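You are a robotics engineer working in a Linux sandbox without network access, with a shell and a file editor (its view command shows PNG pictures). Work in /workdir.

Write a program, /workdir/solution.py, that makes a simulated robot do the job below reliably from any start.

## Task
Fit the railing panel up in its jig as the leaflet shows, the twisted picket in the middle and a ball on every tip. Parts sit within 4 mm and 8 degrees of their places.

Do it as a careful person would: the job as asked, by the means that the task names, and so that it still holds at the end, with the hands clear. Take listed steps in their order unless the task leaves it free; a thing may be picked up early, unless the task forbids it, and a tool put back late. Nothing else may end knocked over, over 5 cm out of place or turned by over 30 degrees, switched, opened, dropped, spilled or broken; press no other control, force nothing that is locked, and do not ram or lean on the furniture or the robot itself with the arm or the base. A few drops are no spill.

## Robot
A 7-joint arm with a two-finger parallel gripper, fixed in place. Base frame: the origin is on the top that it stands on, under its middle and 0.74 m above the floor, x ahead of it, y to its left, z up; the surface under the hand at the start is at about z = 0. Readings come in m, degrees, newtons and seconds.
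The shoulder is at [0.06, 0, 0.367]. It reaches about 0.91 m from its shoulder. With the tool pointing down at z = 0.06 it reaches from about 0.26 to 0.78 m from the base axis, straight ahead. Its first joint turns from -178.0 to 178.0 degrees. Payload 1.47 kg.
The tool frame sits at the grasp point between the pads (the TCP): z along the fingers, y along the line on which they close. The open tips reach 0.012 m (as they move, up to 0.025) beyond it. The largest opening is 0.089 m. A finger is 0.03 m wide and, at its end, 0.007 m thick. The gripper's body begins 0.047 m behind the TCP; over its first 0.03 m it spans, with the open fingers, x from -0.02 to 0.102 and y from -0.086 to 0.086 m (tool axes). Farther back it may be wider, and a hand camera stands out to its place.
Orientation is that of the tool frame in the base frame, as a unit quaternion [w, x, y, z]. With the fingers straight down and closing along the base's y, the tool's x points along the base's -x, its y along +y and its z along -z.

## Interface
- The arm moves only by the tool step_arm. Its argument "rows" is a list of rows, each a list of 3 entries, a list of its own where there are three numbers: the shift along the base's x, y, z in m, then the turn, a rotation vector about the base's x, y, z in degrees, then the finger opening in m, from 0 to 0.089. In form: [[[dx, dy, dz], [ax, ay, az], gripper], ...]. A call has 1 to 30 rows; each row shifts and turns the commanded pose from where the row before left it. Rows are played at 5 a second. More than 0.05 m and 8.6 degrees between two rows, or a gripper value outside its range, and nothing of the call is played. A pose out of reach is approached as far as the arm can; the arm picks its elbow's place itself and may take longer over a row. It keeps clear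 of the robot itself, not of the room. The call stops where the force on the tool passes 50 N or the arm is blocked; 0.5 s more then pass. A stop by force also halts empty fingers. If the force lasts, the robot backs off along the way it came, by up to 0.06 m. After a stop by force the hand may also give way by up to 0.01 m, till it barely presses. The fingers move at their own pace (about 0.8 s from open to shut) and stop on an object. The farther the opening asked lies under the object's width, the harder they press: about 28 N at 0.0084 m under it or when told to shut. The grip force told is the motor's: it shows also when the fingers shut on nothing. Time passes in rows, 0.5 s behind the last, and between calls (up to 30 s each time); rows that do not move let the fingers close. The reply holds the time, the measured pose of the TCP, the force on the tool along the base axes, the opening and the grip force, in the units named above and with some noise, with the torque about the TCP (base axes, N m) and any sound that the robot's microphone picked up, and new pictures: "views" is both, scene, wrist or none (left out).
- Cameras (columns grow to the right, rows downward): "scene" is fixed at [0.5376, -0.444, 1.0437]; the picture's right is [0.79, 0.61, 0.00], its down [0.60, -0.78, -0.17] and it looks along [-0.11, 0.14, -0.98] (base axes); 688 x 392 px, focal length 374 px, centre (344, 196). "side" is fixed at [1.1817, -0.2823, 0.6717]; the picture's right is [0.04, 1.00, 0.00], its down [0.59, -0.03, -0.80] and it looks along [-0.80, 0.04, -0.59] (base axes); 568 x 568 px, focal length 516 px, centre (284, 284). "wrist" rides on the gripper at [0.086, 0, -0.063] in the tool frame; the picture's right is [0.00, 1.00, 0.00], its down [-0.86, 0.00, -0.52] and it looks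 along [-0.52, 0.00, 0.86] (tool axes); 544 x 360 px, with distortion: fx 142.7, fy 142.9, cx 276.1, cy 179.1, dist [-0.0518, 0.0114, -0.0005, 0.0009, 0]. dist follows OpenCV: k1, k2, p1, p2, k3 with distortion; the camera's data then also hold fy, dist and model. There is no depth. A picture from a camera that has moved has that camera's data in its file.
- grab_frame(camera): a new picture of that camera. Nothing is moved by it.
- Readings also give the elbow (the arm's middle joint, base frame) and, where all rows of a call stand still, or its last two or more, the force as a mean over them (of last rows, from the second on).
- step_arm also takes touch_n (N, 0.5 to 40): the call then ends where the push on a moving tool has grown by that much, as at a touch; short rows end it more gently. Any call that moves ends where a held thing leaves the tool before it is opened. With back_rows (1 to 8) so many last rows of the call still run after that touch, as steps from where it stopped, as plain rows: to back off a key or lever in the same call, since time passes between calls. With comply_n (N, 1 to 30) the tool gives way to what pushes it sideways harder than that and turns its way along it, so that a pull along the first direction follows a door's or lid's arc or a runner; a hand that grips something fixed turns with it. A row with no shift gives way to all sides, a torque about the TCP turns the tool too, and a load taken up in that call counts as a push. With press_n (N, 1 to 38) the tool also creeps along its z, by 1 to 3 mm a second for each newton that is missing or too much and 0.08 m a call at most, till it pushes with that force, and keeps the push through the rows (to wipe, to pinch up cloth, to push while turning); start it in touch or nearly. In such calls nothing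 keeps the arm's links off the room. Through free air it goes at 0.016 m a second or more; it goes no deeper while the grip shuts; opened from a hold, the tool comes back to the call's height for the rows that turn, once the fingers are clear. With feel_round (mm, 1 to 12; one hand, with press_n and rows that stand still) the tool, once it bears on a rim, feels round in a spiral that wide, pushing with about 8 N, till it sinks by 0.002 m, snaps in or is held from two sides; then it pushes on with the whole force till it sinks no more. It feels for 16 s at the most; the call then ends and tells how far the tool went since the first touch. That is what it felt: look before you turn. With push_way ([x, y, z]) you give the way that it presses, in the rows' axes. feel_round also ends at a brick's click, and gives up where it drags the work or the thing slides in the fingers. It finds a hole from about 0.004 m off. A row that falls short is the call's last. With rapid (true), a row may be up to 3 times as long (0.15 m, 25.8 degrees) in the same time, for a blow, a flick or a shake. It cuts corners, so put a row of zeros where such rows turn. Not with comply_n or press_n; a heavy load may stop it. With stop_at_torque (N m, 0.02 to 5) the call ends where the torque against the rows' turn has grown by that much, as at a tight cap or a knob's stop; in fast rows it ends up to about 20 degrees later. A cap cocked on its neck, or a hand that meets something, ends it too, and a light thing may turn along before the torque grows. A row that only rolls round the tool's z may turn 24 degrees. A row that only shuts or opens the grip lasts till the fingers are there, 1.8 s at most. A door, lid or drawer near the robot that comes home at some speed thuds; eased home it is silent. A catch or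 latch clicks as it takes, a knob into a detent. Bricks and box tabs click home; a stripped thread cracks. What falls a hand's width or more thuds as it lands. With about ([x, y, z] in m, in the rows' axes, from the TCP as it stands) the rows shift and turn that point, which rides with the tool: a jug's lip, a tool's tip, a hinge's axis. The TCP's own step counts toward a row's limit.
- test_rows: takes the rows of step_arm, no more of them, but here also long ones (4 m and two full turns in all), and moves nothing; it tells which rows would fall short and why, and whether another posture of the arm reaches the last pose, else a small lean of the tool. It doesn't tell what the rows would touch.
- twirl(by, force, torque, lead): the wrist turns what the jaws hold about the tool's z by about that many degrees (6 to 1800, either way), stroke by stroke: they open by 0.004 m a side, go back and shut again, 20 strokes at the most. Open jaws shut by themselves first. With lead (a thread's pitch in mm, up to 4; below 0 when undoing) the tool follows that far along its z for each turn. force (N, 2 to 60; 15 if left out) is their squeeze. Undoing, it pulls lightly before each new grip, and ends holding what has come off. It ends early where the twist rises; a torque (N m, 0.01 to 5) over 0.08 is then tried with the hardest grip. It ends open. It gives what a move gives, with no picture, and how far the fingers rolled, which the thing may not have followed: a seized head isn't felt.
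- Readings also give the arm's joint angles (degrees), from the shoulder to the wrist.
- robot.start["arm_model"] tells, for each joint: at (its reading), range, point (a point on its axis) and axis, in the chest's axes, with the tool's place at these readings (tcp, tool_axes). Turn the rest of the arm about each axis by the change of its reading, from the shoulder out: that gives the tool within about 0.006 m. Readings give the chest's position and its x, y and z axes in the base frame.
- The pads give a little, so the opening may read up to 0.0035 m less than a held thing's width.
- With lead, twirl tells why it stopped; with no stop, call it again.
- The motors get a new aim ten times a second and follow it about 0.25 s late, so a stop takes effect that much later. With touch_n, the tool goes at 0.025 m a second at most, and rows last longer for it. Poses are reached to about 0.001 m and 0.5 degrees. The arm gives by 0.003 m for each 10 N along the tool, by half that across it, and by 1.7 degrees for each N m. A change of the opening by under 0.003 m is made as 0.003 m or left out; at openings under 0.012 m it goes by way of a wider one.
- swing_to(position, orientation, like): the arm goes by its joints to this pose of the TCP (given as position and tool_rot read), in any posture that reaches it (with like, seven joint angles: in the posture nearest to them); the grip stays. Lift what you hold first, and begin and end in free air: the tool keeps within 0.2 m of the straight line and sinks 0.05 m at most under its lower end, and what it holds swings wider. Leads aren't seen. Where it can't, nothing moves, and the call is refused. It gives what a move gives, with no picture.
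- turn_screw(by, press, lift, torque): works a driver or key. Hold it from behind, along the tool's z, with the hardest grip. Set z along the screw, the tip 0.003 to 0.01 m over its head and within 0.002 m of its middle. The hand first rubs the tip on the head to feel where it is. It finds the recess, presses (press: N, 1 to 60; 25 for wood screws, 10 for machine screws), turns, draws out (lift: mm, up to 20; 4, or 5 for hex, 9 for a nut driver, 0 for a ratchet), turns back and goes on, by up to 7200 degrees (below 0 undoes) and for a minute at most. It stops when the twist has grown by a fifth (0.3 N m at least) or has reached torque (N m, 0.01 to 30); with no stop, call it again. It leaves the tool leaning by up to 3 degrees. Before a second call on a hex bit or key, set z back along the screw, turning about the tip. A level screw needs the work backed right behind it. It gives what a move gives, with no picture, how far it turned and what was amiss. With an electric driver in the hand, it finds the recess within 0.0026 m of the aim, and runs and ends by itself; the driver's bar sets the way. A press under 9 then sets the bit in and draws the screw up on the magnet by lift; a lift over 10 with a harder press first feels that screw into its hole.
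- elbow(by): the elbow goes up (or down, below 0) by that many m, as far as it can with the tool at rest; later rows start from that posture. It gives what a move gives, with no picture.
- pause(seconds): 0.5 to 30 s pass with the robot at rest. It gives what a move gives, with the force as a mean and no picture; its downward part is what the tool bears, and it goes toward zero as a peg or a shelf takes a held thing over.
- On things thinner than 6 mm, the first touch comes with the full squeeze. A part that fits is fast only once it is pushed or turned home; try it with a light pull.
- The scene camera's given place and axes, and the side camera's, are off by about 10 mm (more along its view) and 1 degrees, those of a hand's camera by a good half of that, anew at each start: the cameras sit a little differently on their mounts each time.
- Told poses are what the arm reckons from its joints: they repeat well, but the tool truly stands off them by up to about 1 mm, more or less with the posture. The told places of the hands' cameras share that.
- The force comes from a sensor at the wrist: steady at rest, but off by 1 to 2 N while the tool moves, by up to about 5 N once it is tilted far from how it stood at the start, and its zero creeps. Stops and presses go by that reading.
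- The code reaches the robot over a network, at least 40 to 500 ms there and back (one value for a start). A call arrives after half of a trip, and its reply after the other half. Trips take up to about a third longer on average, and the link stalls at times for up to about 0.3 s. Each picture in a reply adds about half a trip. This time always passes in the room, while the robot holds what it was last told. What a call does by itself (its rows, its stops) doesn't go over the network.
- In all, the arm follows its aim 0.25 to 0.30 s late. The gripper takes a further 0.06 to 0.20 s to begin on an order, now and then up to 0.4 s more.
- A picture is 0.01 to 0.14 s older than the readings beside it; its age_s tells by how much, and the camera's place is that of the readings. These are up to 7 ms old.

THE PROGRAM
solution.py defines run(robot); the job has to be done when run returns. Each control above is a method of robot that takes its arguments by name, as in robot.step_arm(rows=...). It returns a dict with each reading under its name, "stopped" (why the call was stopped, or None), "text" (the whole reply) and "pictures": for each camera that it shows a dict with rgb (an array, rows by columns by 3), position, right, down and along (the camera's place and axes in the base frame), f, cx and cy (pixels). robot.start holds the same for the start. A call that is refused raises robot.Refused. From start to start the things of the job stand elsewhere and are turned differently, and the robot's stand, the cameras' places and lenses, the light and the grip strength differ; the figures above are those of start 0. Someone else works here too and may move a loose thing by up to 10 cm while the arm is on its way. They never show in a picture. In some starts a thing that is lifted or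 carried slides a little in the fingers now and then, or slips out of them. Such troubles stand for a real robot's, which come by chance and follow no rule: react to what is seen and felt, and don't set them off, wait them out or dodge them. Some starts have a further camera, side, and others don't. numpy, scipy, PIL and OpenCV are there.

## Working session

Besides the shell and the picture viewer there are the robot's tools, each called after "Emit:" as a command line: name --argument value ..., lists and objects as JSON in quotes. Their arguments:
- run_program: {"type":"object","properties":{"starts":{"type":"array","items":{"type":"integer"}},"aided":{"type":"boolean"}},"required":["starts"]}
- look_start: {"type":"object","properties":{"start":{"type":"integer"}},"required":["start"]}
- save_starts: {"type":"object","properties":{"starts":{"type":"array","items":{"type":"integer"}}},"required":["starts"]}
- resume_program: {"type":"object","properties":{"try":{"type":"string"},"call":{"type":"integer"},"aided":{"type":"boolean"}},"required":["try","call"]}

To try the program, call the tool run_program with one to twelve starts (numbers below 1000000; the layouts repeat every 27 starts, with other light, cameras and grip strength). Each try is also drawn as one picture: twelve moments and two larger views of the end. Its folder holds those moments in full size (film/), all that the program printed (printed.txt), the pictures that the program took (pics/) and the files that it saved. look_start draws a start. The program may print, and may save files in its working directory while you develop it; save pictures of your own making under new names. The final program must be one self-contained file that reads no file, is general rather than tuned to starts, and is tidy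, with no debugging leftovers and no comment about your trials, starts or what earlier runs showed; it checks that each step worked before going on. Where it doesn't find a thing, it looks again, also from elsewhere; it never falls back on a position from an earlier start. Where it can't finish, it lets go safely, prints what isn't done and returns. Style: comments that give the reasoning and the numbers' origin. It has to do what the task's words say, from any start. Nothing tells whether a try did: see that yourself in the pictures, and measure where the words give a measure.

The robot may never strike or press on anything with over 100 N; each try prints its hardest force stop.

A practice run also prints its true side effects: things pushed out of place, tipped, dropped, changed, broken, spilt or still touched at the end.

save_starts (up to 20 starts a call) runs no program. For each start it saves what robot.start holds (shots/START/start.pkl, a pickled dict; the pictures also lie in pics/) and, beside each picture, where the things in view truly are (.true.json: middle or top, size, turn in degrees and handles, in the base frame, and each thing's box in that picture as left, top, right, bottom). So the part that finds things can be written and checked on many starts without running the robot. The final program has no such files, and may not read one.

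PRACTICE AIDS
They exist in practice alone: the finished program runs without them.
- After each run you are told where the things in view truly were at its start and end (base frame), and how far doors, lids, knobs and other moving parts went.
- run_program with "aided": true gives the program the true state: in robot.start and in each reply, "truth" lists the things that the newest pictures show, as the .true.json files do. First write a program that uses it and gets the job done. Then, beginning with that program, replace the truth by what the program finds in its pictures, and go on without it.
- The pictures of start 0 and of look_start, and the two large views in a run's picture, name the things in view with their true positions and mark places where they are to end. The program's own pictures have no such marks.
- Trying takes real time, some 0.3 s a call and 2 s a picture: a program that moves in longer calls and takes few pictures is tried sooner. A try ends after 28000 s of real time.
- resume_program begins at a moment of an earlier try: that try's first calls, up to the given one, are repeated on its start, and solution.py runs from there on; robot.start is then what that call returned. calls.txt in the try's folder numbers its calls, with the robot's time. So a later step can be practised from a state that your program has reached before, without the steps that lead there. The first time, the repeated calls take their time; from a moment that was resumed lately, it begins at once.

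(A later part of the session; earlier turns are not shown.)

```bash
cd /workdir && ls dev dev/src runs 2>/dev/null | head -120 && wc -l dev/src/*.py && cat dev/mk.sh && cat dev/src/10_head.py dev/src/15_parts.py dev/src/20_arm.py
```

```text
dev:
ba1.pkl
ba1.py
ba2.pkl
ba2.py
base.py
col.py
collect.py
debug.py
ed.py
eng.py
exp1.py
exp2.py
f1.py
f2.py
fk.py
gfit.py
lay.py
lib.py
mk.sh
mont.py
opt.py
post.py
show.sh
src
t1.py
t10.py
t11.py
t12.py
t13.py
t14.py
t15.py
t16.py
t17.py
t18.py
t19.py
t2.py
t3.py
t4.py
t5.py
t6.py
t7.py
t8.py
t9.py
vis0.py

dev/src:
10_head.py
15_parts.py
20_arm.py
30_vision.py
35_find.py
38_room.py
40_job.py

runs:
002_start1
004_start0
005_start2
005_start23
006_start0
007_start0
008_start0
009_start0
010_start0
011_start0
012_start0
013_start0
014_start0
015_start0
016_start0
017_start0
018_start1
018_start9
019_start1
020_start1
021_start12
021_start20
021_start23
021_start5
022_start1
022_start12
022_start23
023_start23
024_start0
025_start0
026_start0
027_start0
027_start3
028_start0
028_start3
029_start0
029_start10
029_start23
029_start3
   71 dev/src/10_head.py
  136 dev/src/15_parts.py
  177 dev/src/20_arm.py
  336 dev/src/30_vision.py
  272 dev/src/35_find.py
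  221 dev/src/38_room.py
  512 dev/src/40_job.py
 1725 total
#!/bin/bash
cd /workdir; cat dev/src/*.py $@ > solution.py; python3 -m pyflakes solution.py 2>/dev/null; python3 -c "import ast;ast.parse(open('solution.py').read())"; wc -l solution.py
"""Fit up the railing panel in its jig, in the order of the leaflet."""

from collections import Counter, namedtuple
from functools import cached_property, lru_cache
from itertools import cycle, product

import cv2
import numpy as np
from scipy.ndimage import gaussian_filter1d
from scipy.optimize import least_squares
from scipy.spatial.transform import Rotation

MM = 0.001
EX, EY, EZ = np.eye(3)


def unit(v):
    return v / np.linalg.norm(v, axis=-1, keepdims=True)


def turn(axis, degrees):
    return Rotation.from_rotvec(np.radians(degrees) * np.asarray(axis, float)).as_matrix()


def rotvec(R):
    """The rotation vector of a matrix, in degrees."""
    return Rotation.from_matrix(R).as_rotvec(degrees=True)


def heading(v):
    return np.degrees(np.arctan2(v[1], v[0]))


def wrap(angle, period=360.0):
    return (angle + period / 2) % period - period / 2


class Pose:
    """A rigid placement: a rotation R, then a shift p."""

    def __init__(self, p=(0, 0, 0), R=np.eye(3)):
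        self.p, self.R = np.array(p, float), np.array(R, float)

    def __matmul__(self, other):
        return Pose(self.p + self.R @ other.p, self.R @ other.R)

    def __call__(self, points):
        return self.p + np.asarray(points, float) @ self.R.T

    def inv(self):
        return Pose(-self.p @ self.R, self.R.T)

    def moved(self, shift):
        return Pose(self.p + shift, self.R)

    def at(self, z):
        return Pose([self.p[0], self.p[1], z], self.R)


def hand(yaw, lean=0.0):
    """Tool axes for fingers that point down, with the camera facing the heading `yaw`.

    A positive lean swings the finger tips towards the camera's side, which raises the camera.
    """
    return turn(EZ, yaw) @ turn(EY, lean) @ np.diag([-1.0, 1.0, -1.0])


class Mishap(Exception):
    """A step did not work out; the caller looks again and decides how to go on."""


# --------------------------------------------------------------------------------------------
# The parts. Sizes in mm, measured in close pictures and by the grip.
# --------------------------------------------------------------------------------------------

Solid = namedtuple("Solid", "shape middle half")  # shape: box, rod (along z), ball or hole


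class Kind:
    """A sort of part: its colour, its width between the jaws and the solids that make it up."""

    def __init__(self, name, colour, width, solids):
        self.name, self.colour, self.width, self.solids = name, colour, width, solids


def solid(shape, half_x, half_y, bottom, top, x=0.0):
    return Solid(shape, np.array([x, 0, (bottom + top) / 2]) * MM,
                 np.array([half_x, half_y, (top - bottom) / 2]) * MM)


def rail_kind(name, width, height):
    holes = [solid("hole", 6, 6, height / 2 - 2, height / 2, x=65 * i) for i in range(-2, 3)]
    return Kind(name, "steel", width * MM,
                [solid("box", 150, width / 2, -height / 2, height / 2)] + holes)


def bar_kind(name, width, *waist):
    # Both ends taper from 12 to 7 mm square over their last 4 mm.
    return Kind(name, "iron", width * MM,
                [solid("box", 6, 6, -86, 86), solid("box", 3.5, 3.5, -90, 90), *waist])


def ball_kind(name, colour, radius, centre):
    return Kind(name, colour, 2 * radius * MM,
                [solid("ball", radius, radius, centre - radius, centre + radius),
                 solid("rod", 12, 12, 0, 12), solid("rod", 8.5, 8.5, 12, 20)])


# Rails lie along their x and bars along their z, both about their middles.
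# Shoes and balls have their origin in the middle of the face that they stand on.
JIG = Kind("jig", "blue", 0.08, [solid("box", 180, 40, 0, 8)])
TUBE = rail_kind("tube rail", 30, 20)
FLAT = rail_kind("flat rail", 25, 8)
POST = bar_kind("end post", 20, solid("box", 10, 10, -70, 70))
PLAIN = bar_kind("plain picket", 12)
TWISTED = bar_kind("twisted picket", 16, solid("rod", 7.5, 7.5, -58, 58))
SHOE = Kind("shoe", "black", 0.029, [solid("rod", 14.5, 14.5, 0, 9.5),
                                     solid("rod", 11.5, 11.5, 13, 22), solid("rod", 10, 10, 9, 23)])
LARGE = ball_kind("large ball", "silver", 18, 34)
SMALL = ball_kind("small ball", "gold", 12, 29)
RAILS, BARS, FITTINGS = (TUBE, FLAT), (POST, PLAIN, TWISTED), (SHOE, LARGE, SMALL)


def alike(kind):
    """The two sorts of picket are told apart for sure only once they are in the jaws."""
    return PLAIN if kind is TWISTED else kind


PITCH = 65 * MM  # from hole to hole
# Heights over the table in the finished panel.
JIG_TOP, TUBE_TOP, SHOULDER, FLAT_TOP, TIP = 0.008, 0.028, 0.168, 0.176, 0.188


def surface(part):
    """Points that span a solid, at most about 15 mm apart."""
    if part.shape in ("box", "hole"):
        points = list(product(*(np.linspace(-1, 1, 2 + int(h / 0.008)) for h in part.half)))
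    else:
        levels = np.linspace(-1, 1, 9 if part.shape == "ball" else 2)
        radii = np.sqrt(1 - levels ** 2) if part.shape == "ball" else np.ones(2)
        points = [turn(EZ, angle) @ [r, 0, z] for r, z in zip(radii, levels) for angle in range(0, 360, 30)]
    return part.middle + part.half * np.array(points)


SURFACES = {kind.name: [surface(part) for part in kind.solids] for kind in (JIG, *RAILS, *BARS, *FITTINGS)}


class Thing:
    """A part at a pose, with how well (0 to 1) the pictures bore that out."""

    def __init__(self, kind, pose, score=1.0):
        self.kind, self.pose, self.score = kind, pose, score

    @property
    def middle(self):
        return self.pose(self.kind.solids[0].middle)

    @property
    def points(self):
        return self.pose(np.vstack(SURFACES[self.kind.name]))

    @property
    def upright(self):
        """Within 15 degrees of the way it is fitted; the jaws square up that much."""
        return self.pose.R[2, 2] > 0.966

    @property
    def on_end(self):
        return abs(self.axis[2]) > 0.8

    @property
    def axis(self):
        """The direction of its length."""
        return self.pose.R[:, 0 if self.kind in RAILS else 2]

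    def line(self, count):
        """Points from end to end of a rail or bar."""
        return self.middle + np.linspace(-1, 1, count)[:, None] * max(self.kind.solids[0].half) * self.axis

    def distance(self, point):
        return np.linalg.norm(self.points - point, axis=1).min()

    def meets(self, point):
        """Whether the point lies within 4 mm of the box round its first solid."""
        _, middle, half = self.kind.solids[0]
        return np.all(np.abs(self.pose.inv()(point) - middle) < half + 0.004)


def resting(kind, spot, R):
    """A part with those axes that rests on a level face, the middle of its first solid over that spot."""
    pose = Pose(spot - R @ kind.solids[0].middle, R)
    return Thing(kind, pose.moved((spot[2] - Thing(kind, pose).points[:, 2].min()) * EZ))


def laid_along(kind, middle, axis, roll=0):
    """A rail or bar along that line, rolled from level by so many degrees, but not sunk into the table."""
    across = unit(np.cross(EZ, axis))
    R = np.column_stack([axis, across, np.cross(axis, across)]) @ turn(EX, roll) @ turn(EY, 90 * (kind in BARS))
    return Thing(kind, Pose(middle - min(Thing(kind, Pose(middle, R)).points[:, 2].min(), 0) * EZ, R))


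def lying(kind, direction):
    """Axes of a shoe or ball on its side, its foot towards that heading."""
    # The large ball's sphere is 6 mm thicker than its collar, 34 mm along: it lies at 10 degrees.
    return turn(EZ, direction) @ turn(EY, -80 if kind is LARGE else -90)


# --------------------------------------------------------------------------------------------
# Moving
# --------------------------------------------------------------------------------------------

def tip_reach(opening):
    """How far the finger tips lie beyond the TCP: 24.5 mm shut, 12 mm wide open."""
    return 0.0245 - 1.58 * opening ** 2


def tool_yaw(pose):
    """The `yaw` of hand(), counted so that no move between two poses crosses the wrist's stop.

    The last joint reads about 180 + azimuth - yaw and ends at 175 degrees either way.
    """
    azimuth = heading(pose.p)
    return azimuth + (heading(pose.R[:, 1]) - 90 - azimuth) % 360


def between(start, goal, step, pace):
    """Poses from start to goal, both included, at most `step` m and `pace` degrees apart."""
    yaw0, yaw1 = tool_yaw(start), tool_yaw(goal)
    lean0 = turn(EZ, -yaw0) @ start.R
    lean = rotvec(turn(EZ, -yaw1) @ goal.R @ lean0.T)
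    count = int(np.ceil(max(np.linalg.norm(goal.p - start.p) / step,
                            (abs(yaw1 - yaw0) + np.linalg.norm(lean)) / pace, 1e-6)))
    return [Pose(start.p + t * (goal.p - start.p), turn(EZ, yaw0 + t * (yaw1 - yaw0)) @ turn(lean, t) @ lean0)
            for t in np.linspace(0, 1, count + 1)]


class Arm:
    """Moves in absolute poses, on top of the robot's relative rows."""

    def __init__(self, robot):
        self.robot = robot
        self.read(robot.start)
        self.aim = self.pose
        self.opening = min(self.width, 0.089)
        model = robot.start["arm_model"]
        points, axes = np.add(robot.start["chest position"], model["point"]), unit(np.array(model["axis"]))
        self.joints, self.first_pose = list(zip(points, axes, model["at"])), self.pose
        self.shoulder, elbow, wrist = points[[1, 3, 4]]
        self.upper_arm, self.forearm = np.linalg.norm(elbow - self.shoulder), np.linalg.norm(wrist - elbow)
        # The wrist lies behind the TCP and off the tool's axis, on the side of the forearm.
        self.behind = (self.pose.p - wrist) @ axes[6]
        self.aside = np.linalg.norm(np.cross(self.pose.p - wrist, axes[6]))

    def read(self, reply):
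        w, x, y, z = reply["tool_rot"]
        self.reply = reply
        self.pose = Pose(reply["position"], Rotation.from_quat([x, y, z, w]).as_matrix())
        self.width = reply["grip_width"]
        self.force = np.array(reply["wrist_force"])
        return reply

    @property
    def holds(self):
        """The jaws have stopped well short of the opening asked."""
        return self.width > self.opening + 0.003

    def links(self, tcp, along):
        """For arrays of TCPs and tool z axes: where the wrist is, and the elbow if it is straight up."""
        flange = tcp - self.behind * along
        elbow = self.shoulder + 0.25 * EZ
        for _ in range(3):
            wrist = flange + self.aside * unit(np.cross(along, np.cross(elbow - flange, along)))
            span = np.linalg.norm(wrist - self.shoulder, axis=-1, keepdims=True)
            outward = (wrist - self.shoulder) / span
            foot = (span ** 2 + self.upper_arm ** 2 - self.forearm ** 2) / (2 * span)
            rise = np.sqrt(np.maximum(self.upper_arm ** 2 - foot ** 2, 0))
            elbow = self.shoulder + foot * outward + rise * unit(np.cross(np.cross(outward, EZ), outward))
        return wrist, elbow

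    def spare_reach(self, wrist):
        return self.upper_arm + self.forearm - np.linalg.norm(wrist - self.shoulder, axis=-1)

    def drawn_in(self, pose):
        """The pose, moved towards the base as far as it takes to be within reach."""
        while self.spare_reach(self.links(pose.p, pose.R[:, 2])[0]) < 0.008:
            pose = pose.moved(-0.004 * unit(pose.p * [1, 1, 0]))
        return pose

    def rows(self, start, goal, step, pace):
        poses = between(start, goal, step, pace)
        return [[(b.p - a.p).tolist(), rotvec(b.R @ a.R.T).tolist(), self.opening]
                for a, b in zip(poses, poses[1:])]

    def go(self, *goals, step=0.035, pace=8.0, rest=0, views="none", **options):
        """Pass through the poses, then stand for `rest` rows. Returns why it stopped, or None."""
        rows = []
        for goal in goals:
            rows += self.rows(self.aim, goal, step, pace)
            self.aim = goal
        rows += [[[0, 0, 0], [0, 0, 0], self.opening]] * rest
        while rows:
            batch, rows = rows[:30], rows[30:]
            self.read(self.robot.step_arm(rows=batch, views="none" if rows else views, **options))
            stopped = self.reply["stopped"] or next((key for key in self.reply if "out of reach" in key), None)
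            if stopped:
                self.aim = self.pose
                return stopped
        return None

    def travel(self, *goals, **options):
        """A move through free air: any stop is a mishap."""
        stopped = self.go(*goals, **options)
        if stopped:
            raise Mishap(stopped)

    def settle(self, goal):
        """Reach a pose closely: the joints stick by up to 1 mm, so aim off by what is missing."""
        self.travel(goal, rest=2)
        for _ in range(3):
            miss, skew = (goal.p - self.pose.p) * [1, 1, 0], goal.R @ self.pose.R.T
            if np.linalg.norm(miss) < 0.5 * MM and np.linalg.norm(rotvec(skew)) < 0.4:
                break
            self.travel(Pose(self.aim.p + miss, skew @ self.aim.R), rest=2)

    def feel(self, shift, force, step=2 * MM, **options):
        """Shift the tool until it meets that force. Returns True if it did."""
        return bool(self.go(self.aim.moved(shift), step=step, touch_n=force, **options))

    def twist(self, point, degrees):
        """Turn about the vertical through a point of the tool, pushing down with 3 N. Returns True if it jams."""
        rows = [[[0, 0, 0], [0, 0, 2 * int(np.sign(degrees))], self.opening]] * int(abs(degrees) / 2)
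        jam = {"stop_at_torque": 0.06} if degrees > 0 else {}
        self.read(self.robot.step_arm(rows=rows, about=(self.pose.R @ point * [1, 1, 0]).tolist(),
                                      press_n=3, push_way=[0, 0, -1], **jam))
        self.aim = self.pose
        return bool(self.reply["stopped"])

    def jaws(self, opening, **options):
        self.opening = float(np.clip(opening, 0, 0.089))
        self.go(rest=4, **options)

    def can_reach(self, *goals):
        legs = zip((self.aim, *goals), goals)
        rows = [row for start, goal in legs for row in self.rows(start, goal, 0.3, 40)]
        return "would fall short" not in self.robot.test_rows(rows=rows)

    def tool_at(self, angles):
        tool = self.first_pose
        for (point, axis, first), angle in zip(self.joints[::-1], angles[::-1]):
            tool = Pose(point, turn(axis, angle - first)) @ tool.moved(-point)
        return tool

    def swing(self, pose, like):
        x, y, z, w = Rotation.from_matrix(pose.R).as_quat()
        self.read(self.robot.swing_to(position=pose.p.tolist(), orientation=[w, x, y, z], like=list(like)))
        self.aim = self.pose if self.reply["stopped"] else pose

    def swing_over(self, spot):
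        """Go high over a spot, ending with the elbow up and the wrist unwound."""
        self.travel(self.drawn_in(self.aim.at(0.42)))
        self.swing(Pose(spot, hand(heading(spot) + 180)).at(0.4), [heading(spot), 0, 0, 110, 0, 70, 0])

    def straighten(self):
        """Rows let the third joint drift, and the elbow with it, in the end to a stop or the wall.

        Bring it back towards 0 with the tool in place; in steps of 18 degrees the tool strays by 3 mm.
        """
        for _ in range(5):
            angles = np.array(self.reply["joint angles"])
            if abs(angles[2]) < 12:
                return
            third = angles[2] - np.clip(angles[2], -18, 18)

            def miss(others):
                tool = self.tool_at(np.insert(others, 2, third))
                return [*(tool.p - self.aim.p) / MM, *rotvec(tool.R @ self.aim.R.T)]

            like = np.insert(least_squares(miss, np.delete(angles, 2)).x, 2, third)
            if np.abs(like).max() > 170 or np.abs(like - angles).max() > 35:
                return
            try:
                self.swing(self.aim, like)
            except self.robot.Refused:
                return
```

```bash
cd /workdir && cat dev/src/30_vision.py
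```

```text
# --------------------------------------------------------------------------------------------
# Seeing
# --------------------------------------------------------------------------------------------

def ramp(x, zero, one):
    return np.clip((x - zero) / (one - zero), 0, 1)


def blur(image, sigma):
    return cv2.GaussianBlur(image.astype(np.float32), (0, 0), sigma)


def sample(image, uv, how=cv2.INTER_LINEAR):
    """The image at pixel places given as an array of rows by columns by 2."""
    return cv2.remap(image, uv.astype(np.float32), None, how)


def told_pose(picture):
    axes = np.array([picture["right"], picture["down"], picture["along"]]).T
    return Pose(picture["position"], Rotation.from_matrix(axes).as_matrix())


class Picture:
    """A picture of any camera, taken at its word."""

    def __init__(self, picture):
        self.data = picture
        self.rgb = blur(picture["rgb"], 0.6)
        self.clear = np.ones(self.rgb.shape[:2], np.float32)

    @property
    def camera(self):
        return told_pose(self.data)

    def pixels(self, points):
        """Points in the camera's frame to pixels."""
        data = self.data
        k1, k2, p1, p2, _ = data.get("dist", [0] * 5)
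        depth = np.maximum(points[..., 2], 1e-3)
        x, y = np.clip(points[..., 0] / depth, -3, 3), np.clip(points[..., 1] / depth, -3, 3)
        r2 = x * x + y * y
        k = 1 + k1 * r2 + k2 * r2 * r2
        x, y = x * k + 2 * p1 * x * y + p2 * (r2 + 2 * x * x), y * k + p1 * (r2 + 2 * y * y) + 2 * p2 * x * y
        return np.stack([data["f"] * x + data["cx"], data.get("fy", data["f"]) * y + data["cy"]], -1)

    def project(self, points):
        return self.pixels(self.camera.inv()(points))


class Eye:
    """What is known about the hand's camera: where it sits, and the colour it gives the wood."""

    def __init__(self, tool, picture):
        self.told = self.mount = tool.inv() @ told_pose(picture)
        self.wood = None


class View(Picture):
    """A picture of the hand's camera."""

    def __init__(self, eye, picture, position, opening):
        super().__init__(picture)
        self.eye = eye
        # The camera's axes are told with one more digit than the tool's.
        self.tool = Pose(position, told_pose(picture).R @ eye.told.R.T)
        # The lens smears beyond 55 degrees off its axis, and the hand hides the foot of the picture.
        self.clear[:5] = self.clear[305:] = self.clear[:, :85] = self.clear[:, 467:] = 0
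        inner, tip = opening / 2, tip_reach(opening)
        for side in (-1, 1):
            for box in (((-0.015, 0.015), (inner + 0.001, inner + 0.011), (-0.03, tip)),
                        ((-0.016, 0.016), (inner + 0.003, inner + 0.018), (-0.04, tip - 0.018)),
                        ((-0.016, 0.016), (inner * 0.6 + 0.007, inner + 0.03), (-0.07, tip - 0.042))):
                corners = np.array(list(product(*box))) * [1, side, 1]
                uv = self.pixels(eye.mount.inv()(corners))
                cv2.fillConvexPoly(self.clear, cv2.convexHull(uv.round().astype(np.int32)), 0)

    @property
    def camera(self):
        return self.tool @ self.eye.mount

    def shows(self, point):
        return sample(self.clear, self.project(point)[None, None])[0, 0] > 0.99

    def clear_of(self, things):
        """The clear pixels, less those that the things cover."""
        clear = self.clear.copy()
        for thing in things:
            for points in SURFACES[thing.kind.name]:
                cv2.fillConvexPoly(clear, cv2.convexHull(self.project(thing.pose(points)).round().astype(np.int32)), 0)
        return cv2.erode(clear, np.ones((3, 3)))

    @cached_property
    def contrast(self):
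        """Brightness and tint against the wood's. Shadows leave no mark in the tint."""
        q = self.rgb / self.eye.wood
        return np.dstack([q.mean(2), 1.5 * (q[..., 2] - q[..., 0])]).astype(np.float32)

    @cached_property
    def colours(self):
        """For each colour, how much each pixel looks like it (0 to 1).

        The hue, log(blue / red) against the wood's, hardly changes with the lighting: gold -0.8,
        brown racks -0.15, wood 0, floor, paper and silver 0.4, steel 0.6 and the jig 1.4.
        """
        q = self.rgb / self.eye.wood
        hue = np.log((q[..., 2] + 0.03) / (q[..., 0] + 0.03))
        light = q[..., 1]
        # The hand shades the table, so brightness is taken against that of the wood nearby.
        wooden = (np.abs(hue) < 0.1) & (light > 0.4)
        light = light * (blur(wooden, 12) + 0.02) / (blur(wooden * light, 12) + 0.02)
        black = ramp(light, 0.55, 0.4) * ramp(hue, -0.3, -0.1) * ramp(hue, 1.0, 0.8)
        grey = ramp(hue, 0.1, 0.25) * ramp(hue, 1.1, 0.9)
        colours = {
            "wood": ramp(np.abs(hue), 0.17, 0.1) * ramp(light, 0.5, 0.65),
            "gold": ramp(hue, -0.2, -0.45),
            "silver": ramp(hue, 0.05, 0.2) * ramp(hue, 1.1, 0.9) * ramp(light, 0.3, 0.5),
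            "steel": ramp(hue, 0.2, 0.45) * ramp(hue, 1.1, 0.9) * ramp(light, 1.1, 0.9),
            "iron": np.maximum(ramp(light, 0.8, 0.6) * ramp(hue, -0.14, -0.04) * ramp(hue, 1.0, 0.8),
                               grey * ramp(light, 1.2, 1.0)),
            "black": black,
            "blue": ramp(hue, 0.5, 1.0),
        }
        colours = {name: image.astype(np.float32) for name, image in colours.items()}
        # Where the jig's blue fades into the wood, a thin line has the hue of silver.
        colours["silver"] = cv2.morphologyEx(colours["silver"], cv2.MORPH_OPEN, np.ones((3, 3)))
        # The twist's bright glints lie between its dark flanks.
        closed = cv2.morphologyEx(colours["iron"], cv2.MORPH_CLOSE, np.ones((7, 7)))
        colours["iron"] = np.maximum(colours["iron"], closed * grey.astype(np.float32))
        return colours


def outline(part, eye):
    """Points along the outline of one solid as seen from `eye`, with their tangents."""
    shape, middle, half = part
    eye = eye - middle
    lines = []

    def straight(centre, axis):
        count = max(2, min(25, int(half[axis] / 0.002)))
        along = np.linspace(-1, 1, count) * (half[axis] - min(0.002, 0.6 * half[axis]))
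        lines.append((centre + along[:, None] * np.eye(3)[axis], np.tile(np.eye(3)[axis], (count, 1))))

    angles = np.linspace(0, 2 * np.pi, 36, endpoint=False)[:, None]
    if shape == "ball":
        towards, k = unit(eye), half[0] / np.linalg.norm(eye)
        a = unit(np.cross(towards, [0.1, 0.2, 1]))
        b = np.cross(towards, a)
        ring = a * np.cos(angles) + b * np.sin(angles)
        lines.append((half[0] * (k * towards + np.sqrt(1 - k * k) * ring), np.cross(towards, ring)))
    elif shape == "rod":
        ring = EX * np.cos(angles) + EY * np.sin(angles)
        facing = ring @ eye > half[0]
        for end in (-1, 1):
            rim = ring[facing != (end * eye[2] > half[2])]
            lines.append((half[0] * rim + end * half[2] * EZ, np.cross(EZ, rim)))
            if facing.any():
                aside = end * np.degrees(np.arccos(half[0] / np.hypot(*eye[:2])))
                straight(half[0] * turn(EZ, heading(eye) + aside) @ EX, 2)
    else:
        for axis, first, second in product(range(3), (-1, 1), (-1, 1)):
            corner = np.roll([0, first, second], axis)
            faces_seen = np.sum(corner * eye > half)
            if (corner[2] == 1 and eye[2] > 0) if shape == "hole" else faces_seen == 1:
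                straight(corner * half, axis)
    if not lines:
        return np.zeros((0, 3)), np.zeros((0, 3))
    return middle + np.vstack([p for p, _ in lines]), np.vstack([t for _, t in lines])


def in_line(part, eye, points):
    """Which of the sight lines from `eye` through the points meet the solid."""
    start, way = (eye - part.middle) / part.half, (points - eye) / part.half + 1e-12
    near, far = np.zeros(len(points)), np.full(len(points), np.inf)
    round_axes = {"rod": 2, "ball": 3}.get(part.shape, 0)
    if round_axes:
        s, w = start[:round_axes], way[:, :round_axes]
        a, b = np.sum(w * w, 1), w @ s
        root = np.sqrt(np.maximum(b * b - a * (s @ s - 1), 0))
        near, far = np.maximum(near, (-b - root) / a), (-b + root) / a
    for axis in range(round_axes, 3):
        t = (np.array([[-1], [1]]) - start[axis]) / way[:, axis]
        near, far = np.maximum(near, t.min(0)), np.minimum(far, t.max(0))
    return near < far


def silhouette(view, kind, seen, others=()):
    """The part's outline in a view: points in its own frame, pixels and outward normals.

    `seen` is its pose in the camera's frame. Stretches in line with other things are left out.
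    """
    eye = seen.inv().p
    found = []
    for part in kind.solids:
        points, tangents = outline(part, eye)
        uv = view.pixels(seen(points))
        along = unit(view.pixels(seen(points + 1e-4 * tangents)) - uv + 1e-9)
        normals = along[:, ::-1] * [-1, 1]
        outward = np.sign(np.sum((uv - view.pixels(seen(part.middle))) * normals, 1) + 1e-9)
        normals *= outward[:, None] * (-1 if part.shape == "hole" else 1)
        keep = seen(points)[:, 2] > 0.02
        for other in kind.solids:
            if other is not part and "hole" not in (other.shape, part.shape):
                keep &= ~in_line(other, eye, points)
        found.append(np.hstack([points, uv, normals])[keep])
    found = np.vstack(found)
    for thing in others:
        camera = thing.pose.inv() @ view.camera
        for other in thing.kind.solids:
            found = found[~in_line(other, camera.p, (camera @ seen)(found[:, :3]))]
    if len(found):
        found = found[sample(view.clear, (found[:, 3:5] + 2 * found[:, 5:])[None])[0] > 0.99]
    return found[:, :3], found[:, 3:5], found[:, 5:]


def edges(view, colour, uv, normals, reach):
    """Search along each normal for the step from that colour to another: offsets and weights."""
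    steps = np.arange(-reach - 2, reach + 2.01, 0.5)
    at = uv[:, None] + steps[:, None] * normals[:, None]
    along = normals[:, None, ::-1] * [-1, 1]
    profile = sum(sample(view.contrast, at + k * along, cv2.INTER_CUBIC) for k in (-1, 0, 1)) / 3
    slope = np.linalg.norm(gaussian_filter1d(profile, 1.0, axis=1, order=1), axis=2) * 2
    # Shiny parts mirror the wood at their rim, so the inside is judged 2 and 4 px in.
    inside = np.maximum(*(sample(view.colours[colour], at - k * normals[:, None]) for k in (2, 4)))
    change = np.clip(inside - sample(view.colours[colour], at + 2 * normals[:, None]), 0, 1)[:, 4:-4]
    before, here, after = slope[:, 3:-5], slope[:, 4:-4], slope[:, 5:-3]
    steps = steps[4:-4]
    # 0.08 per pixel is the slope of a clear edge; the wood's grain gives about 0.02.
    weight = np.minimum(here / 0.08, 1) * (0.15 + 0.85 * change) * ((here >= before) & (here > after))
    pick = np.arange(len(uv)), np.argmax(weight * np.sqrt(here) * np.exp(-(steps / reach) ** 2), 1)
    bend = np.minimum(before[pick] - 2 * here[pick] + after[pick], -1e-9)
    offsets = steps[pick[1]] + 0.5 * np.clip(0.5 * (before[pick] - after[pick]) / bend, -1, 1)
    return offsets, weight[pick]


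def adjust(views, kind, place, spread, reaches, others=()):
    """Fit parameters so that a part's outline meets the edges in the views.

    place(x, view) is the part's pose in that camera's frame; spread[i] is how far x[i] is expected
    to lie from 0. Returns x and the share of the outline that has a fitting edge within a pixel.
    """
    spread = np.asarray(spread, float)
    free = np.flatnonzero(spread)
    x, support = np.zeros(len(spread)), 0.0
    for reach in reaches:
        rows, agreed = [], []
        for view in views:
            points, uv, normals = silhouette(view, kind, place(x, view), others)
            if len(points) < 4:
                continue
            offsets, weights = edges(view, kind.colour, uv, normals, reach)
            slopes = [np.sum((view.pixels(place(x + 0.01 * spread * (np.arange(len(x)) == i), view)(points))
                              - uv) * normals, 1) / 0.01 for i in free]
            agreed.append((np.abs(offsets) < 1) * np.minimum(2 * weights, 1))
            # Neighbours along an edge err together: a view counts as 20 readings good to 0.3 px.
            rows.append(np.column_stack(slopes + [offsets, weights * min(1, 20 / len(points)) / 0.3 ** 2]))
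        if not rows:
            break
        rows = np.vstack(rows)
        J, offsets, weights = rows[:, :-2], rows[:, -2], rows[:, -1]
        step = np.zeros(len(free))
        for scale in np.linspace(reach, max(0.5, reach / 4), 6):
            w = weights / (1 + ((offsets - J @ step) / scale) ** 2)
            step = np.linalg.solve(J.T @ (w[:, None] * J) + np.eye(len(free)),
                                   J.T @ (w * offsets) - x[free] / spread[free])
        x[free] += step * spread[free]
        # A glimpse of a few points proves nothing.
        support = sum(map(np.sum, agreed)) / max(sum(map(len, agreed)), 30)
    return x, support


def nudge(pose, x, pivot):
    """Shift a pose by x[:3] mm and turn it by x[3:] degrees, in the axes of `pivot` and about it."""
    return pivot @ Pose(x[:3] * MM, turn(x[3:6], 1)) @ pivot.inv() @ pose


def refine(views, thing, spread, reaches=(5, 3, 2, 1.5, 1.5), pivot=None, others=()):
    """A thing that stands still, fitted to views. By default it turns about its origin, in base axes."""
    pivot = pivot or Pose(thing.pose.p)
    x, support = adjust(views, thing.kind, lambda x, view: view.camera.inv() @ nudge(thing.pose, x, pivot),
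                        spread, reaches, others)
    return Thing(thing.kind, nudge(thing.pose, x, pivot), support)


def refine_held(views, kind, grip, spread, reaches=(4, 3, 2, 1.5, 1.5)):
    """The same for a thing in the hand; `grip` is its pose in the tool's frame."""
    x, support = adjust(views, kind, lambda x, view: view.eye.mount.inv() @ nudge(grip, x, Pose()),
                        spread, reaches)
    return nudge(grip, x, Pose()), support


def calibrate(views, jig):
    """Find the camera's true mount together with the jig, from views with the hand turned many ways.

    The told mount is off by some 6 mm and 0.6 degrees, far more than the holes forgive.
    """
    eye = views[0].eye

    def poses(x):
        return nudge(eye.mount, x[:6], Pose(eye.mount.p)), nudge(jig, x[6:], Pose(jig.p))

    def place(x, view):
        mount, plate = poses(x)
        return (view.tool @ mount).inv() @ plate

    x, support = adjust(views, JIG, place, [8, 8, 8, 1, 1, 1, 20, 20, 1, 0, 0, 3],
                        (20, 14, 10, 6, 4, 3, 2, 1.5, 1.5))
    eye.mount, jig = poses(x)
    return jig, support


def blue_plates(picture):
    """Blue patches on the table within reach, the most jig-like first: (misfit, pose)."""
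    cell = 3 * MM
    line = np.arange(-0.9, 0.9, cell)
    grid = np.dstack([*np.meshgrid(line, line), np.full((len(line),) * 2, JIG_TOP)])
    blue = ((picture.rgb[..., 2] > 1.4 * picture.rgb[..., 0] + 4) * picture.clear).astype(np.float32)
    mask = (sample(blue, picture.project(grid)) > 0.5).astype(np.uint8)
    found = []
    for contour in cv2.findContours(mask, cv2.RETR_EXTERNAL, cv2.CHAIN_APPROX_NONE)[0]:
        centre, sides, angle = cv2.minAreaRect(contour)
        centre, (width, length) = line[0] + cell * np.array(centre), np.sort(sides) * cell
        if width > 0.04 and length > 0.1 and 0.25 < np.hypot(*centre) < 0.8:
            # The plate's x is its long side, taken to point away from the robot.
            yaw = heading(centre) + wrap(angle + 90 * (sides[1] > sides[0]) - heading(centre), 180)
            found.append((abs(length - 0.36) + 4 * abs(width - 0.08), Pose([*centre, 0], turn(EZ, yaw))))
    return sorted(found, key=lambda item: item[0])


def wood_colour(view, jig):
    """The median of the warm pixels round the jig."""
    around = np.dstack([*np.meshgrid(np.linspace(-0.25, 0.25, 50), np.linspace(-0.12, 0.12, 30)),
                        np.zeros((30, 50))])
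    rgb = sample(view.rgb, view.project(jig(around))).reshape(-1, 3)
    return np.median(rgb[rgb[:, 2] < 0.8 * rgb[:, 0]], 0)
```

```bash
cd /workdir && cat dev/src/35_find.py
```

```text
# --------------------------------------------------------------------------------------------
# Finding the loose parts
# --------------------------------------------------------------------------------------------

CELL = 2 * MM
# Scores that a true part exceeds and a stain, a shadow or another part does not.
LEAST_SCORE = {TUBE: 0.5, FLAT: 0.5, POST: 0.5, PLAIN: 0.43, TWISTED: 0.43, SHOE: 0.72, LARGE: 0.62, SMALL: 0.7}


def smooth(image, inside):
    """The mean of a map over the cells whose offsets (u, v) in m satisfy `inside`."""
    line = np.arange(-90, 91) * CELL
    kernel = inside(*np.meshgrid(line, line)).astype(np.float32)
    rows, columns = (np.abs(k - 90).max() for k in np.nonzero(kernel))
    kernel = kernel[90 - rows:91 + rows, 90 - columns:91 + columns]
    return cv2.filter2D(image, -1, kernel / kernel.sum())


def ring(image, inner, outer):
    return smooth(image, lambda u, v: (np.hypot(u, v) >= inner) & (np.hypot(u, v) <= outer))


def stripe(image, direction, along, across):
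    """The mean over the cells within those ranges, either way, along and across a heading."""
    def inside(u, v):
        c, s = np.cos(np.radians(direction)), np.sin(np.radians(direction))
        x, y = np.abs(c * u + s * v), np.abs(c * v - s * u)
        return (along[0] <= x) & (x <= along[1]) & (across[0] <= y) & (y <= across[1])
    return smooth(image, inside)


def distance_to(mask):
    """For each cell, how far it is to the nearest cell of the mask, in m."""
    return np.minimum(cv2.distanceTransform((~mask).astype(np.uint8), cv2.DIST_L2, 5) * CELL, 1)


def peaks(score, least, apart, most):
    """Cells of the highest scores that lie that far apart, the best first."""
    score, found = score.copy(), []
    while len(found) < most and score.max() > least:
        row, column = np.unravel_index(np.argmax(score), score.shape)
        found.append((row, column))
        cv2.circle(score, (int(column), int(row)), int(apart / CELL), 0, -1)
    return found


def fill(views, thing):
    """How much more of a ball's colour lies within its sphere's outline than just round it."""
    sphere, found = Kind("sphere", thing.kind.colour, 0, thing.kind.solids[:1]), []
    for view in views:
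        centre = view.project(thing.middle)
        rim = silhouette(view, sphere, view.camera.inv() @ thing.pose)[1] - centre
        if len(rim):
            inner, outer = (sample(view.colours[sphere.colour], (centre + k * rim)[None])[0] for k in (0.55, 1.3))
            found.extend(inner - outer)
    return np.mean(found) if found else 0.0


def refit(views, thing, others=(), reaches=(6, 4, 3, 2, 1.5, 1.5)):
    """A loose part fitted to views, moving only in the ways that its posture allows."""
    kind, on_end = thing.kind, thing.on_end
    if kind in FITTINGS:
        thing = refine(views, thing, [5, 5, 0.5, 0, 0, 0 if on_end else 25], reaches, Pose(thing.middle), others)
        if kind is LARGE:  # Its rim mirrors the wood, which may leave little of an outline.
            thing.score = max(0.3 * thing.score + 0.7 * fill(views, thing), 0.9 * thing.score)
        return thing
    if on_end:
        return refine(views, thing, [4, 4, 1, 0.3, 0.3, 0], reaches, None, others)
    # What lies flat on the table stays there; only a thing that lies on something may slope or roll.
    free = thing.points[:, 2].min() > 1e-4 or np.abs(thing.pose.R[2]).max() < 0.9999
    thing = refine(views, thing, [8, 4, 2 * free, 1.5 * (free and kind in RAILS), 2 * free, 3], reaches,
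                   Pose(thing.middle, turn(EZ, heading(thing.axis))), others)
    thing.score *= thing.points[:, 2].min() > -0.003
    return thing


def fit_small(views, kind, spot, others):
    """A shoe or ball near that spot: standing, on its side or, a shoe only, on its head."""
    postures = [np.eye(3)] + [lying(kind, direction) for direction in range(0, 360, 45)]
    if kind is SHOE:
        postures.append(turn(EX, 180))
    # A fallen posture has more freedom to fit, so it has to win by a margin.
    return max((refit(views, resting(kind, spot, R), others, (4, 3, 2, 1.5, 1.5)) for R in postures),
               key=lambda thing: thing.score + 0.06 * thing.upright)


def fit_long(views, kind, middle, axis, others):
    """A rail or a fallen bar: flat on the table under that line, along it or, a rail, rolled."""
    foot, level = middle * [1, 1, 0], unit(axis * [1, 1, 0])
    guesses = [laid_along(kind, foot, level), laid_along(kind, middle, axis)]
    guesses += [Thing(kind, guesses[0].pose.moved(JIG_TOP * EZ))]
    if kind in RAILS:
        guesses += [laid_along(kind, foot, level, roll) for roll in (-37, 37, 90)]
    found = [refit(views, guess, others) for guess in guesses]
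    # The plain posture has the least freedom to fit, so the others have to win by a margin.
    return max(found, key=lambda thing: thing.score + 0.08 * (thing is found[0]))


def fit_closely(view, thing, others):
    """A thing that is roughly known, fitted to one close view."""
    if thing.kind in RAILS:  # One edge may be up on something, which does not show from afar.
        found = [refit([view], laid_along(thing.kind, thing.middle, thing.axis, roll), others)
                 for roll in (0, -18, 18, -37, 37, 90)]
        return max(found, key=lambda rail: rail.score + holes_match([view], rail) + 0.1 * (rail is found[0]))
    # A wide search may catch a neighbour's stronger edge, so it has to fit clearly better.
    near, wide = refit([view], thing, others, (2, 1.5, 1.5)), refit([view], thing, others)
    return wide if wide.score > near.score + 0.2 else near


def holes_match(views, rail):
    """A rail that was pushed along its length still fits its outline, but not its holes."""
    holes = Kind("holes", rail.kind.colour, 0, rail.kind.solids[1:])
    return refine(views, Thing(holes, rail.pose), [1, 1, 0, 0, 0, 0], (2, 1.5)).score


def is_in_place(view, thing, others):
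    """Whether a view shows a part of the panel where it belongs. A bar leans a little until the rail is on."""
    lean = 0.7 * (thing.kind in BARS)
    seen = refine([view], thing, [1.5, 1.5, 1, lean, lean, 0], (3, 2, 1.5), others=others)
    # An empty place scores up to 0.25, or 0.4 for a shoe, whose rim is in line with the tube's edges.
    return (seen.score > (0.5 if thing.kind is SHOE else 0.38)
            and np.linalg.norm(seen.middle - thing.middle) < (0.007 if lean else 0.0035))


def perched(views, thing, others):
    """A fitting, or the flat rail, that sits on top of the tips and has not gone down; or None."""
    if thing.kind not in (*FITTINGS, FLAT):
        return None
    guesses = [Thing(thing.kind, thing.pose.at(TIP + height)) for height in (-0.007, -0.002, 0.003)]
    seen = max((refine(views, guess, [2, 2, 2, 3, 3, 0], others=others) for guess in guesses),
               key=lambda found: found.score)
    return seen if seen.score > 0.45 else None


def select(found, wanted, known):
    """The best of the found things within reach, at most wanted[kind] of each and no two in one place."""
    chosen = []
    for thing in sorted(found, key=lambda thing: -thing.score):
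        if (thing.score > LEAST_SCORE[thing.kind] and np.hypot(*thing.middle[:2]) < 0.9
                and sum(alike(other.kind) is alike(thing.kind) for other in chosen) < wanted[alike(thing.kind)]
                and not any(other.meets(thing.middle) for other in known + chosen)):
            chosen.append(thing)
    return chosen


class Survey:
    """The table as several views agree on it, on a grid in the jig's frame.

    A place at the right height looks the same from everywhere; at a wrong height the views differ.
    """

    CORNER, FAR_CORNER = np.array([-0.44, -0.34]), np.array([0.58, 0.36])  # all that is in reach

    def __init__(self, views, jig):
        self.views, self.jig = views, jig
        u, v = np.meshgrid(*(np.arange(*ends, CELL) for ends in zip(self.CORNER, self.FAR_CORNER)))
        self.grid = jig(np.dstack([u, v, 0 * u]))
        wood, seen = self.layers("wood", 0)
        self.bare = (wood * seen).max(0)

    def cells(self, points):
        """The column and row of the cell under each point."""
        cells = np.round((self.jig.inv()(points)[..., :2] - self.CORNER) / CELL).astype(np.int32)
        return np.clip(cells, 0, np.array(self.bare.shape[::-1], np.int32) - 1)

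    def under(self, maps, points):
        """The values of a map, or of a stack of maps, under the points."""
        columns, rows = np.moveaxis(self.cells(points), -1, 0)
        return maps[..., rows, columns]

    def heights(self, things):
        """A map of how high those things rise."""
        heights = np.zeros_like(self.bare)
        parts = [thing.pose(points) for thing in things for points in SURFACES[thing.kind.name]]
        for points in sorted(parts, key=lambda points: points[:, 2].max()):
            cv2.fillConvexPoly(heights, cv2.convexHull(self.cells(points)), points[:, 2].max())
        return heights

    def clutter(self, things):
        """A map of how high all else may rise: what is not bare wood, the higher the wider it is.

        The leaflet's easel is 0.27 m high. Shadows and outlines reach 12 mm round a known thing.
        """
        free = (self.bare > 0.5) | (distance_to(self.heights(things) > 0) < 0.012)
        heights = np.minimum(1.5 * distance_to(free), 0.27)
        return heights * (heights > 0.005)

    def layers(self, colour, z, others=()):
        """For each view, that colour at that height over each cell, and whether the view shows it."""
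        places = [view.project(self.grid + z * EZ) for view in self.views]
        others = [other for other in others if other.kind is not JIG]
        return (np.array([sample(view.colours[colour], uv) for view, uv in zip(self.views, places)]),
                np.array([sample(view.clear_of(others), uv) for view, uv in zip(self.views, places)]))

    def agreed(self, colour, z, others):
        values, seen = self.layers(colour, z, others)
        return (values * seen).sum(0) / np.maximum(seen.sum(0), 1.5)

    def nearest_views(self, point):
        showing = [view for view in self.views if view.shows(point)]
        return sorted(showing, key=lambda view: np.linalg.norm(view.camera.p - point))[:4]

    def still_there(self, thing, things):
        """A thing that was found before, with a score that is 0 if it has gone."""
        others = [other for other in things if other is not thing and other.kind is not JIG]
        seen = refit(self.nearest_views(thing.middle), thing, others, (2, 1.5, 1.5))
        # Having been there counts for it.
        thing.score = (seen.score + 0.08) * (np.linalg.norm(seen.middle - thing.middle) < 0.004)
        return thing

    def fittings(self, kind, others):
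        """Shoes or balls: spots of their colour and size that hide the wood and have it round them."""
        _, middle, (radius, _, _) = kind.solids[0]
        layers = [self.agreed(kind.colour, z, others) for z in (max(middle[2], 0.018), radius)]
        spot = np.maximum(*(ring(layer, 0, 0.7 * radius) - 1.5 * ring(layer, radius + 0.008, radius + 0.016)
                            for layer in layers))
        known = self.heights(others)
        around = ring(np.maximum(self.bare, known > 0), radius + 0.006, radius + 0.014)
        score = spot * (1 - ring(self.bare, 0, 0.006)) * ramp(around, 0.1, 0.7) * (known < 0.01)
        # The jig is searched apart, or its white lettering would crowd out a silver ball on the table.
        cells = peaks(score * (known == 0), 0.25, 0.028, 5) + peaks(score * (known > 0), 0.25, 0.028, 3)
        spots = [self.grid[cell] + known[cell] * EZ for cell in cells]
        others = [other for other in others if other.kind is not JIG]
        return [fit_small(self.nearest_views(spot), kind, spot, others) for spot in spots
                if len(self.nearest_views(spot)) > 1]

    def long_parts(self, kinds, others):
        """Rails or fallen bars: stripes of their colour, unlike what lies beside and beyond them.

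        One end may rest on the jig, the tube or the rack, so the stripe is sought at several heights.
        """
        length, half = max(kinds[0].solids[0].half), min(kind.width for kind in kinds) / 2
        levels = np.arange(0.01, 0.06, 0.008)
        layers = np.array([self.agreed(kinds[0].colour, z, others) for z in levels])
        lines = []
        for colour in (layers[0], layers.max(0) ** 2):
            scores = [stripe(colour, direction, (0, length), (0, 0.8 * half))
                      - 0.5 * stripe(colour, direction, (0, length), (half + 0.008, half + 0.014))
                      - 0.3 * stripe(colour, direction, (length + 0.004, length + 0.02), (0, half))
                      for direction in range(0, 180, 3)]
            direction, most = 3 * np.argmax(scores, 0) + heading(self.jig.R[:, 0]), len(lines) + 3
            for cell in peaks(np.max(scores, 0), 0.35, 0.02, 40):
                offsets = [turn(EZ, -along) @ (self.grid[cell] - middle) for middle, along in lines[most - 3:]]
                if len(lines) < most and all(abs(u) > length or abs(v) > 0.022 for u, v, _ in offsets):
                    lines.append((self.grid[cell], direction[cell]))
        found, known, others = [], self.heights(others), [other for other in others if other.kind is not JIG]
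        for middle, along in lines:
            axis = turn(EZ, along) @ EX
            section = self.under(layers, middle + np.linspace(-0.9, 0.9, 40)[:, None] * length * axis)
            slopes = [np.linspace(*ends, 40).round().astype(int) for ends in product(range(len(levels)), repeat=2)]
            z = levels[max(slopes, key=lambda slope: section[slope, range(40)].sum())]
            middle, axis = middle + z.mean() * EZ, unit(1.8 * length * axis + (z[-1] - z[0]) * EZ)
            if len(self.nearest_views(middle)) > 1:
                found += [fit_long(self.nearest_views(middle), kind, middle, axis, others) for kind in kinds]
        for thing in found:  # It cannot lie within something else.
            thing.score *= np.mean(thing.line(15)[:, 2] > self.under(known, thing.line(15)) + 0.001)
        return found

    def standing_bars(self, middle, others):
        """Bars in a rack round `middle`: spots with iron over them at every height, in every view that shows it."""
        layers = [self.layers("iron", z) for z in np.arange(0.05, 0.18, 0.02)]
        iron, seen = np.array(layers).transpose(1, 0, 2, 3, 4)
        each = ((iron * seen).sum(0) + 0.7) / (seen.sum(0) + 1)
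        score = (each.min(0) + each.mean(0)) / 2
        score = (ring(score, 0, 0.004) - ring(score, 0.016, 0.024)) * (self.heights(others) == 0)
        score *= (seen.min(1).sum(0) > 1.5) & (np.linalg.norm(self.grid - middle, axis=2) < 0.2)
        poses = [Pose(self.grid[cell] + 0.096 * EZ, self.jig.R) for cell in peaks(score, 0.17, 0.025, 8)]
        # The two sorts of picket look too alike from afar; the jaws tell them apart.
        return [refit(self.views, Thing(kind, pose), [Thing(POST, other) for other in poses if other is not pose])
                for pose in poses for kind in (POST, PLAIN)]
```

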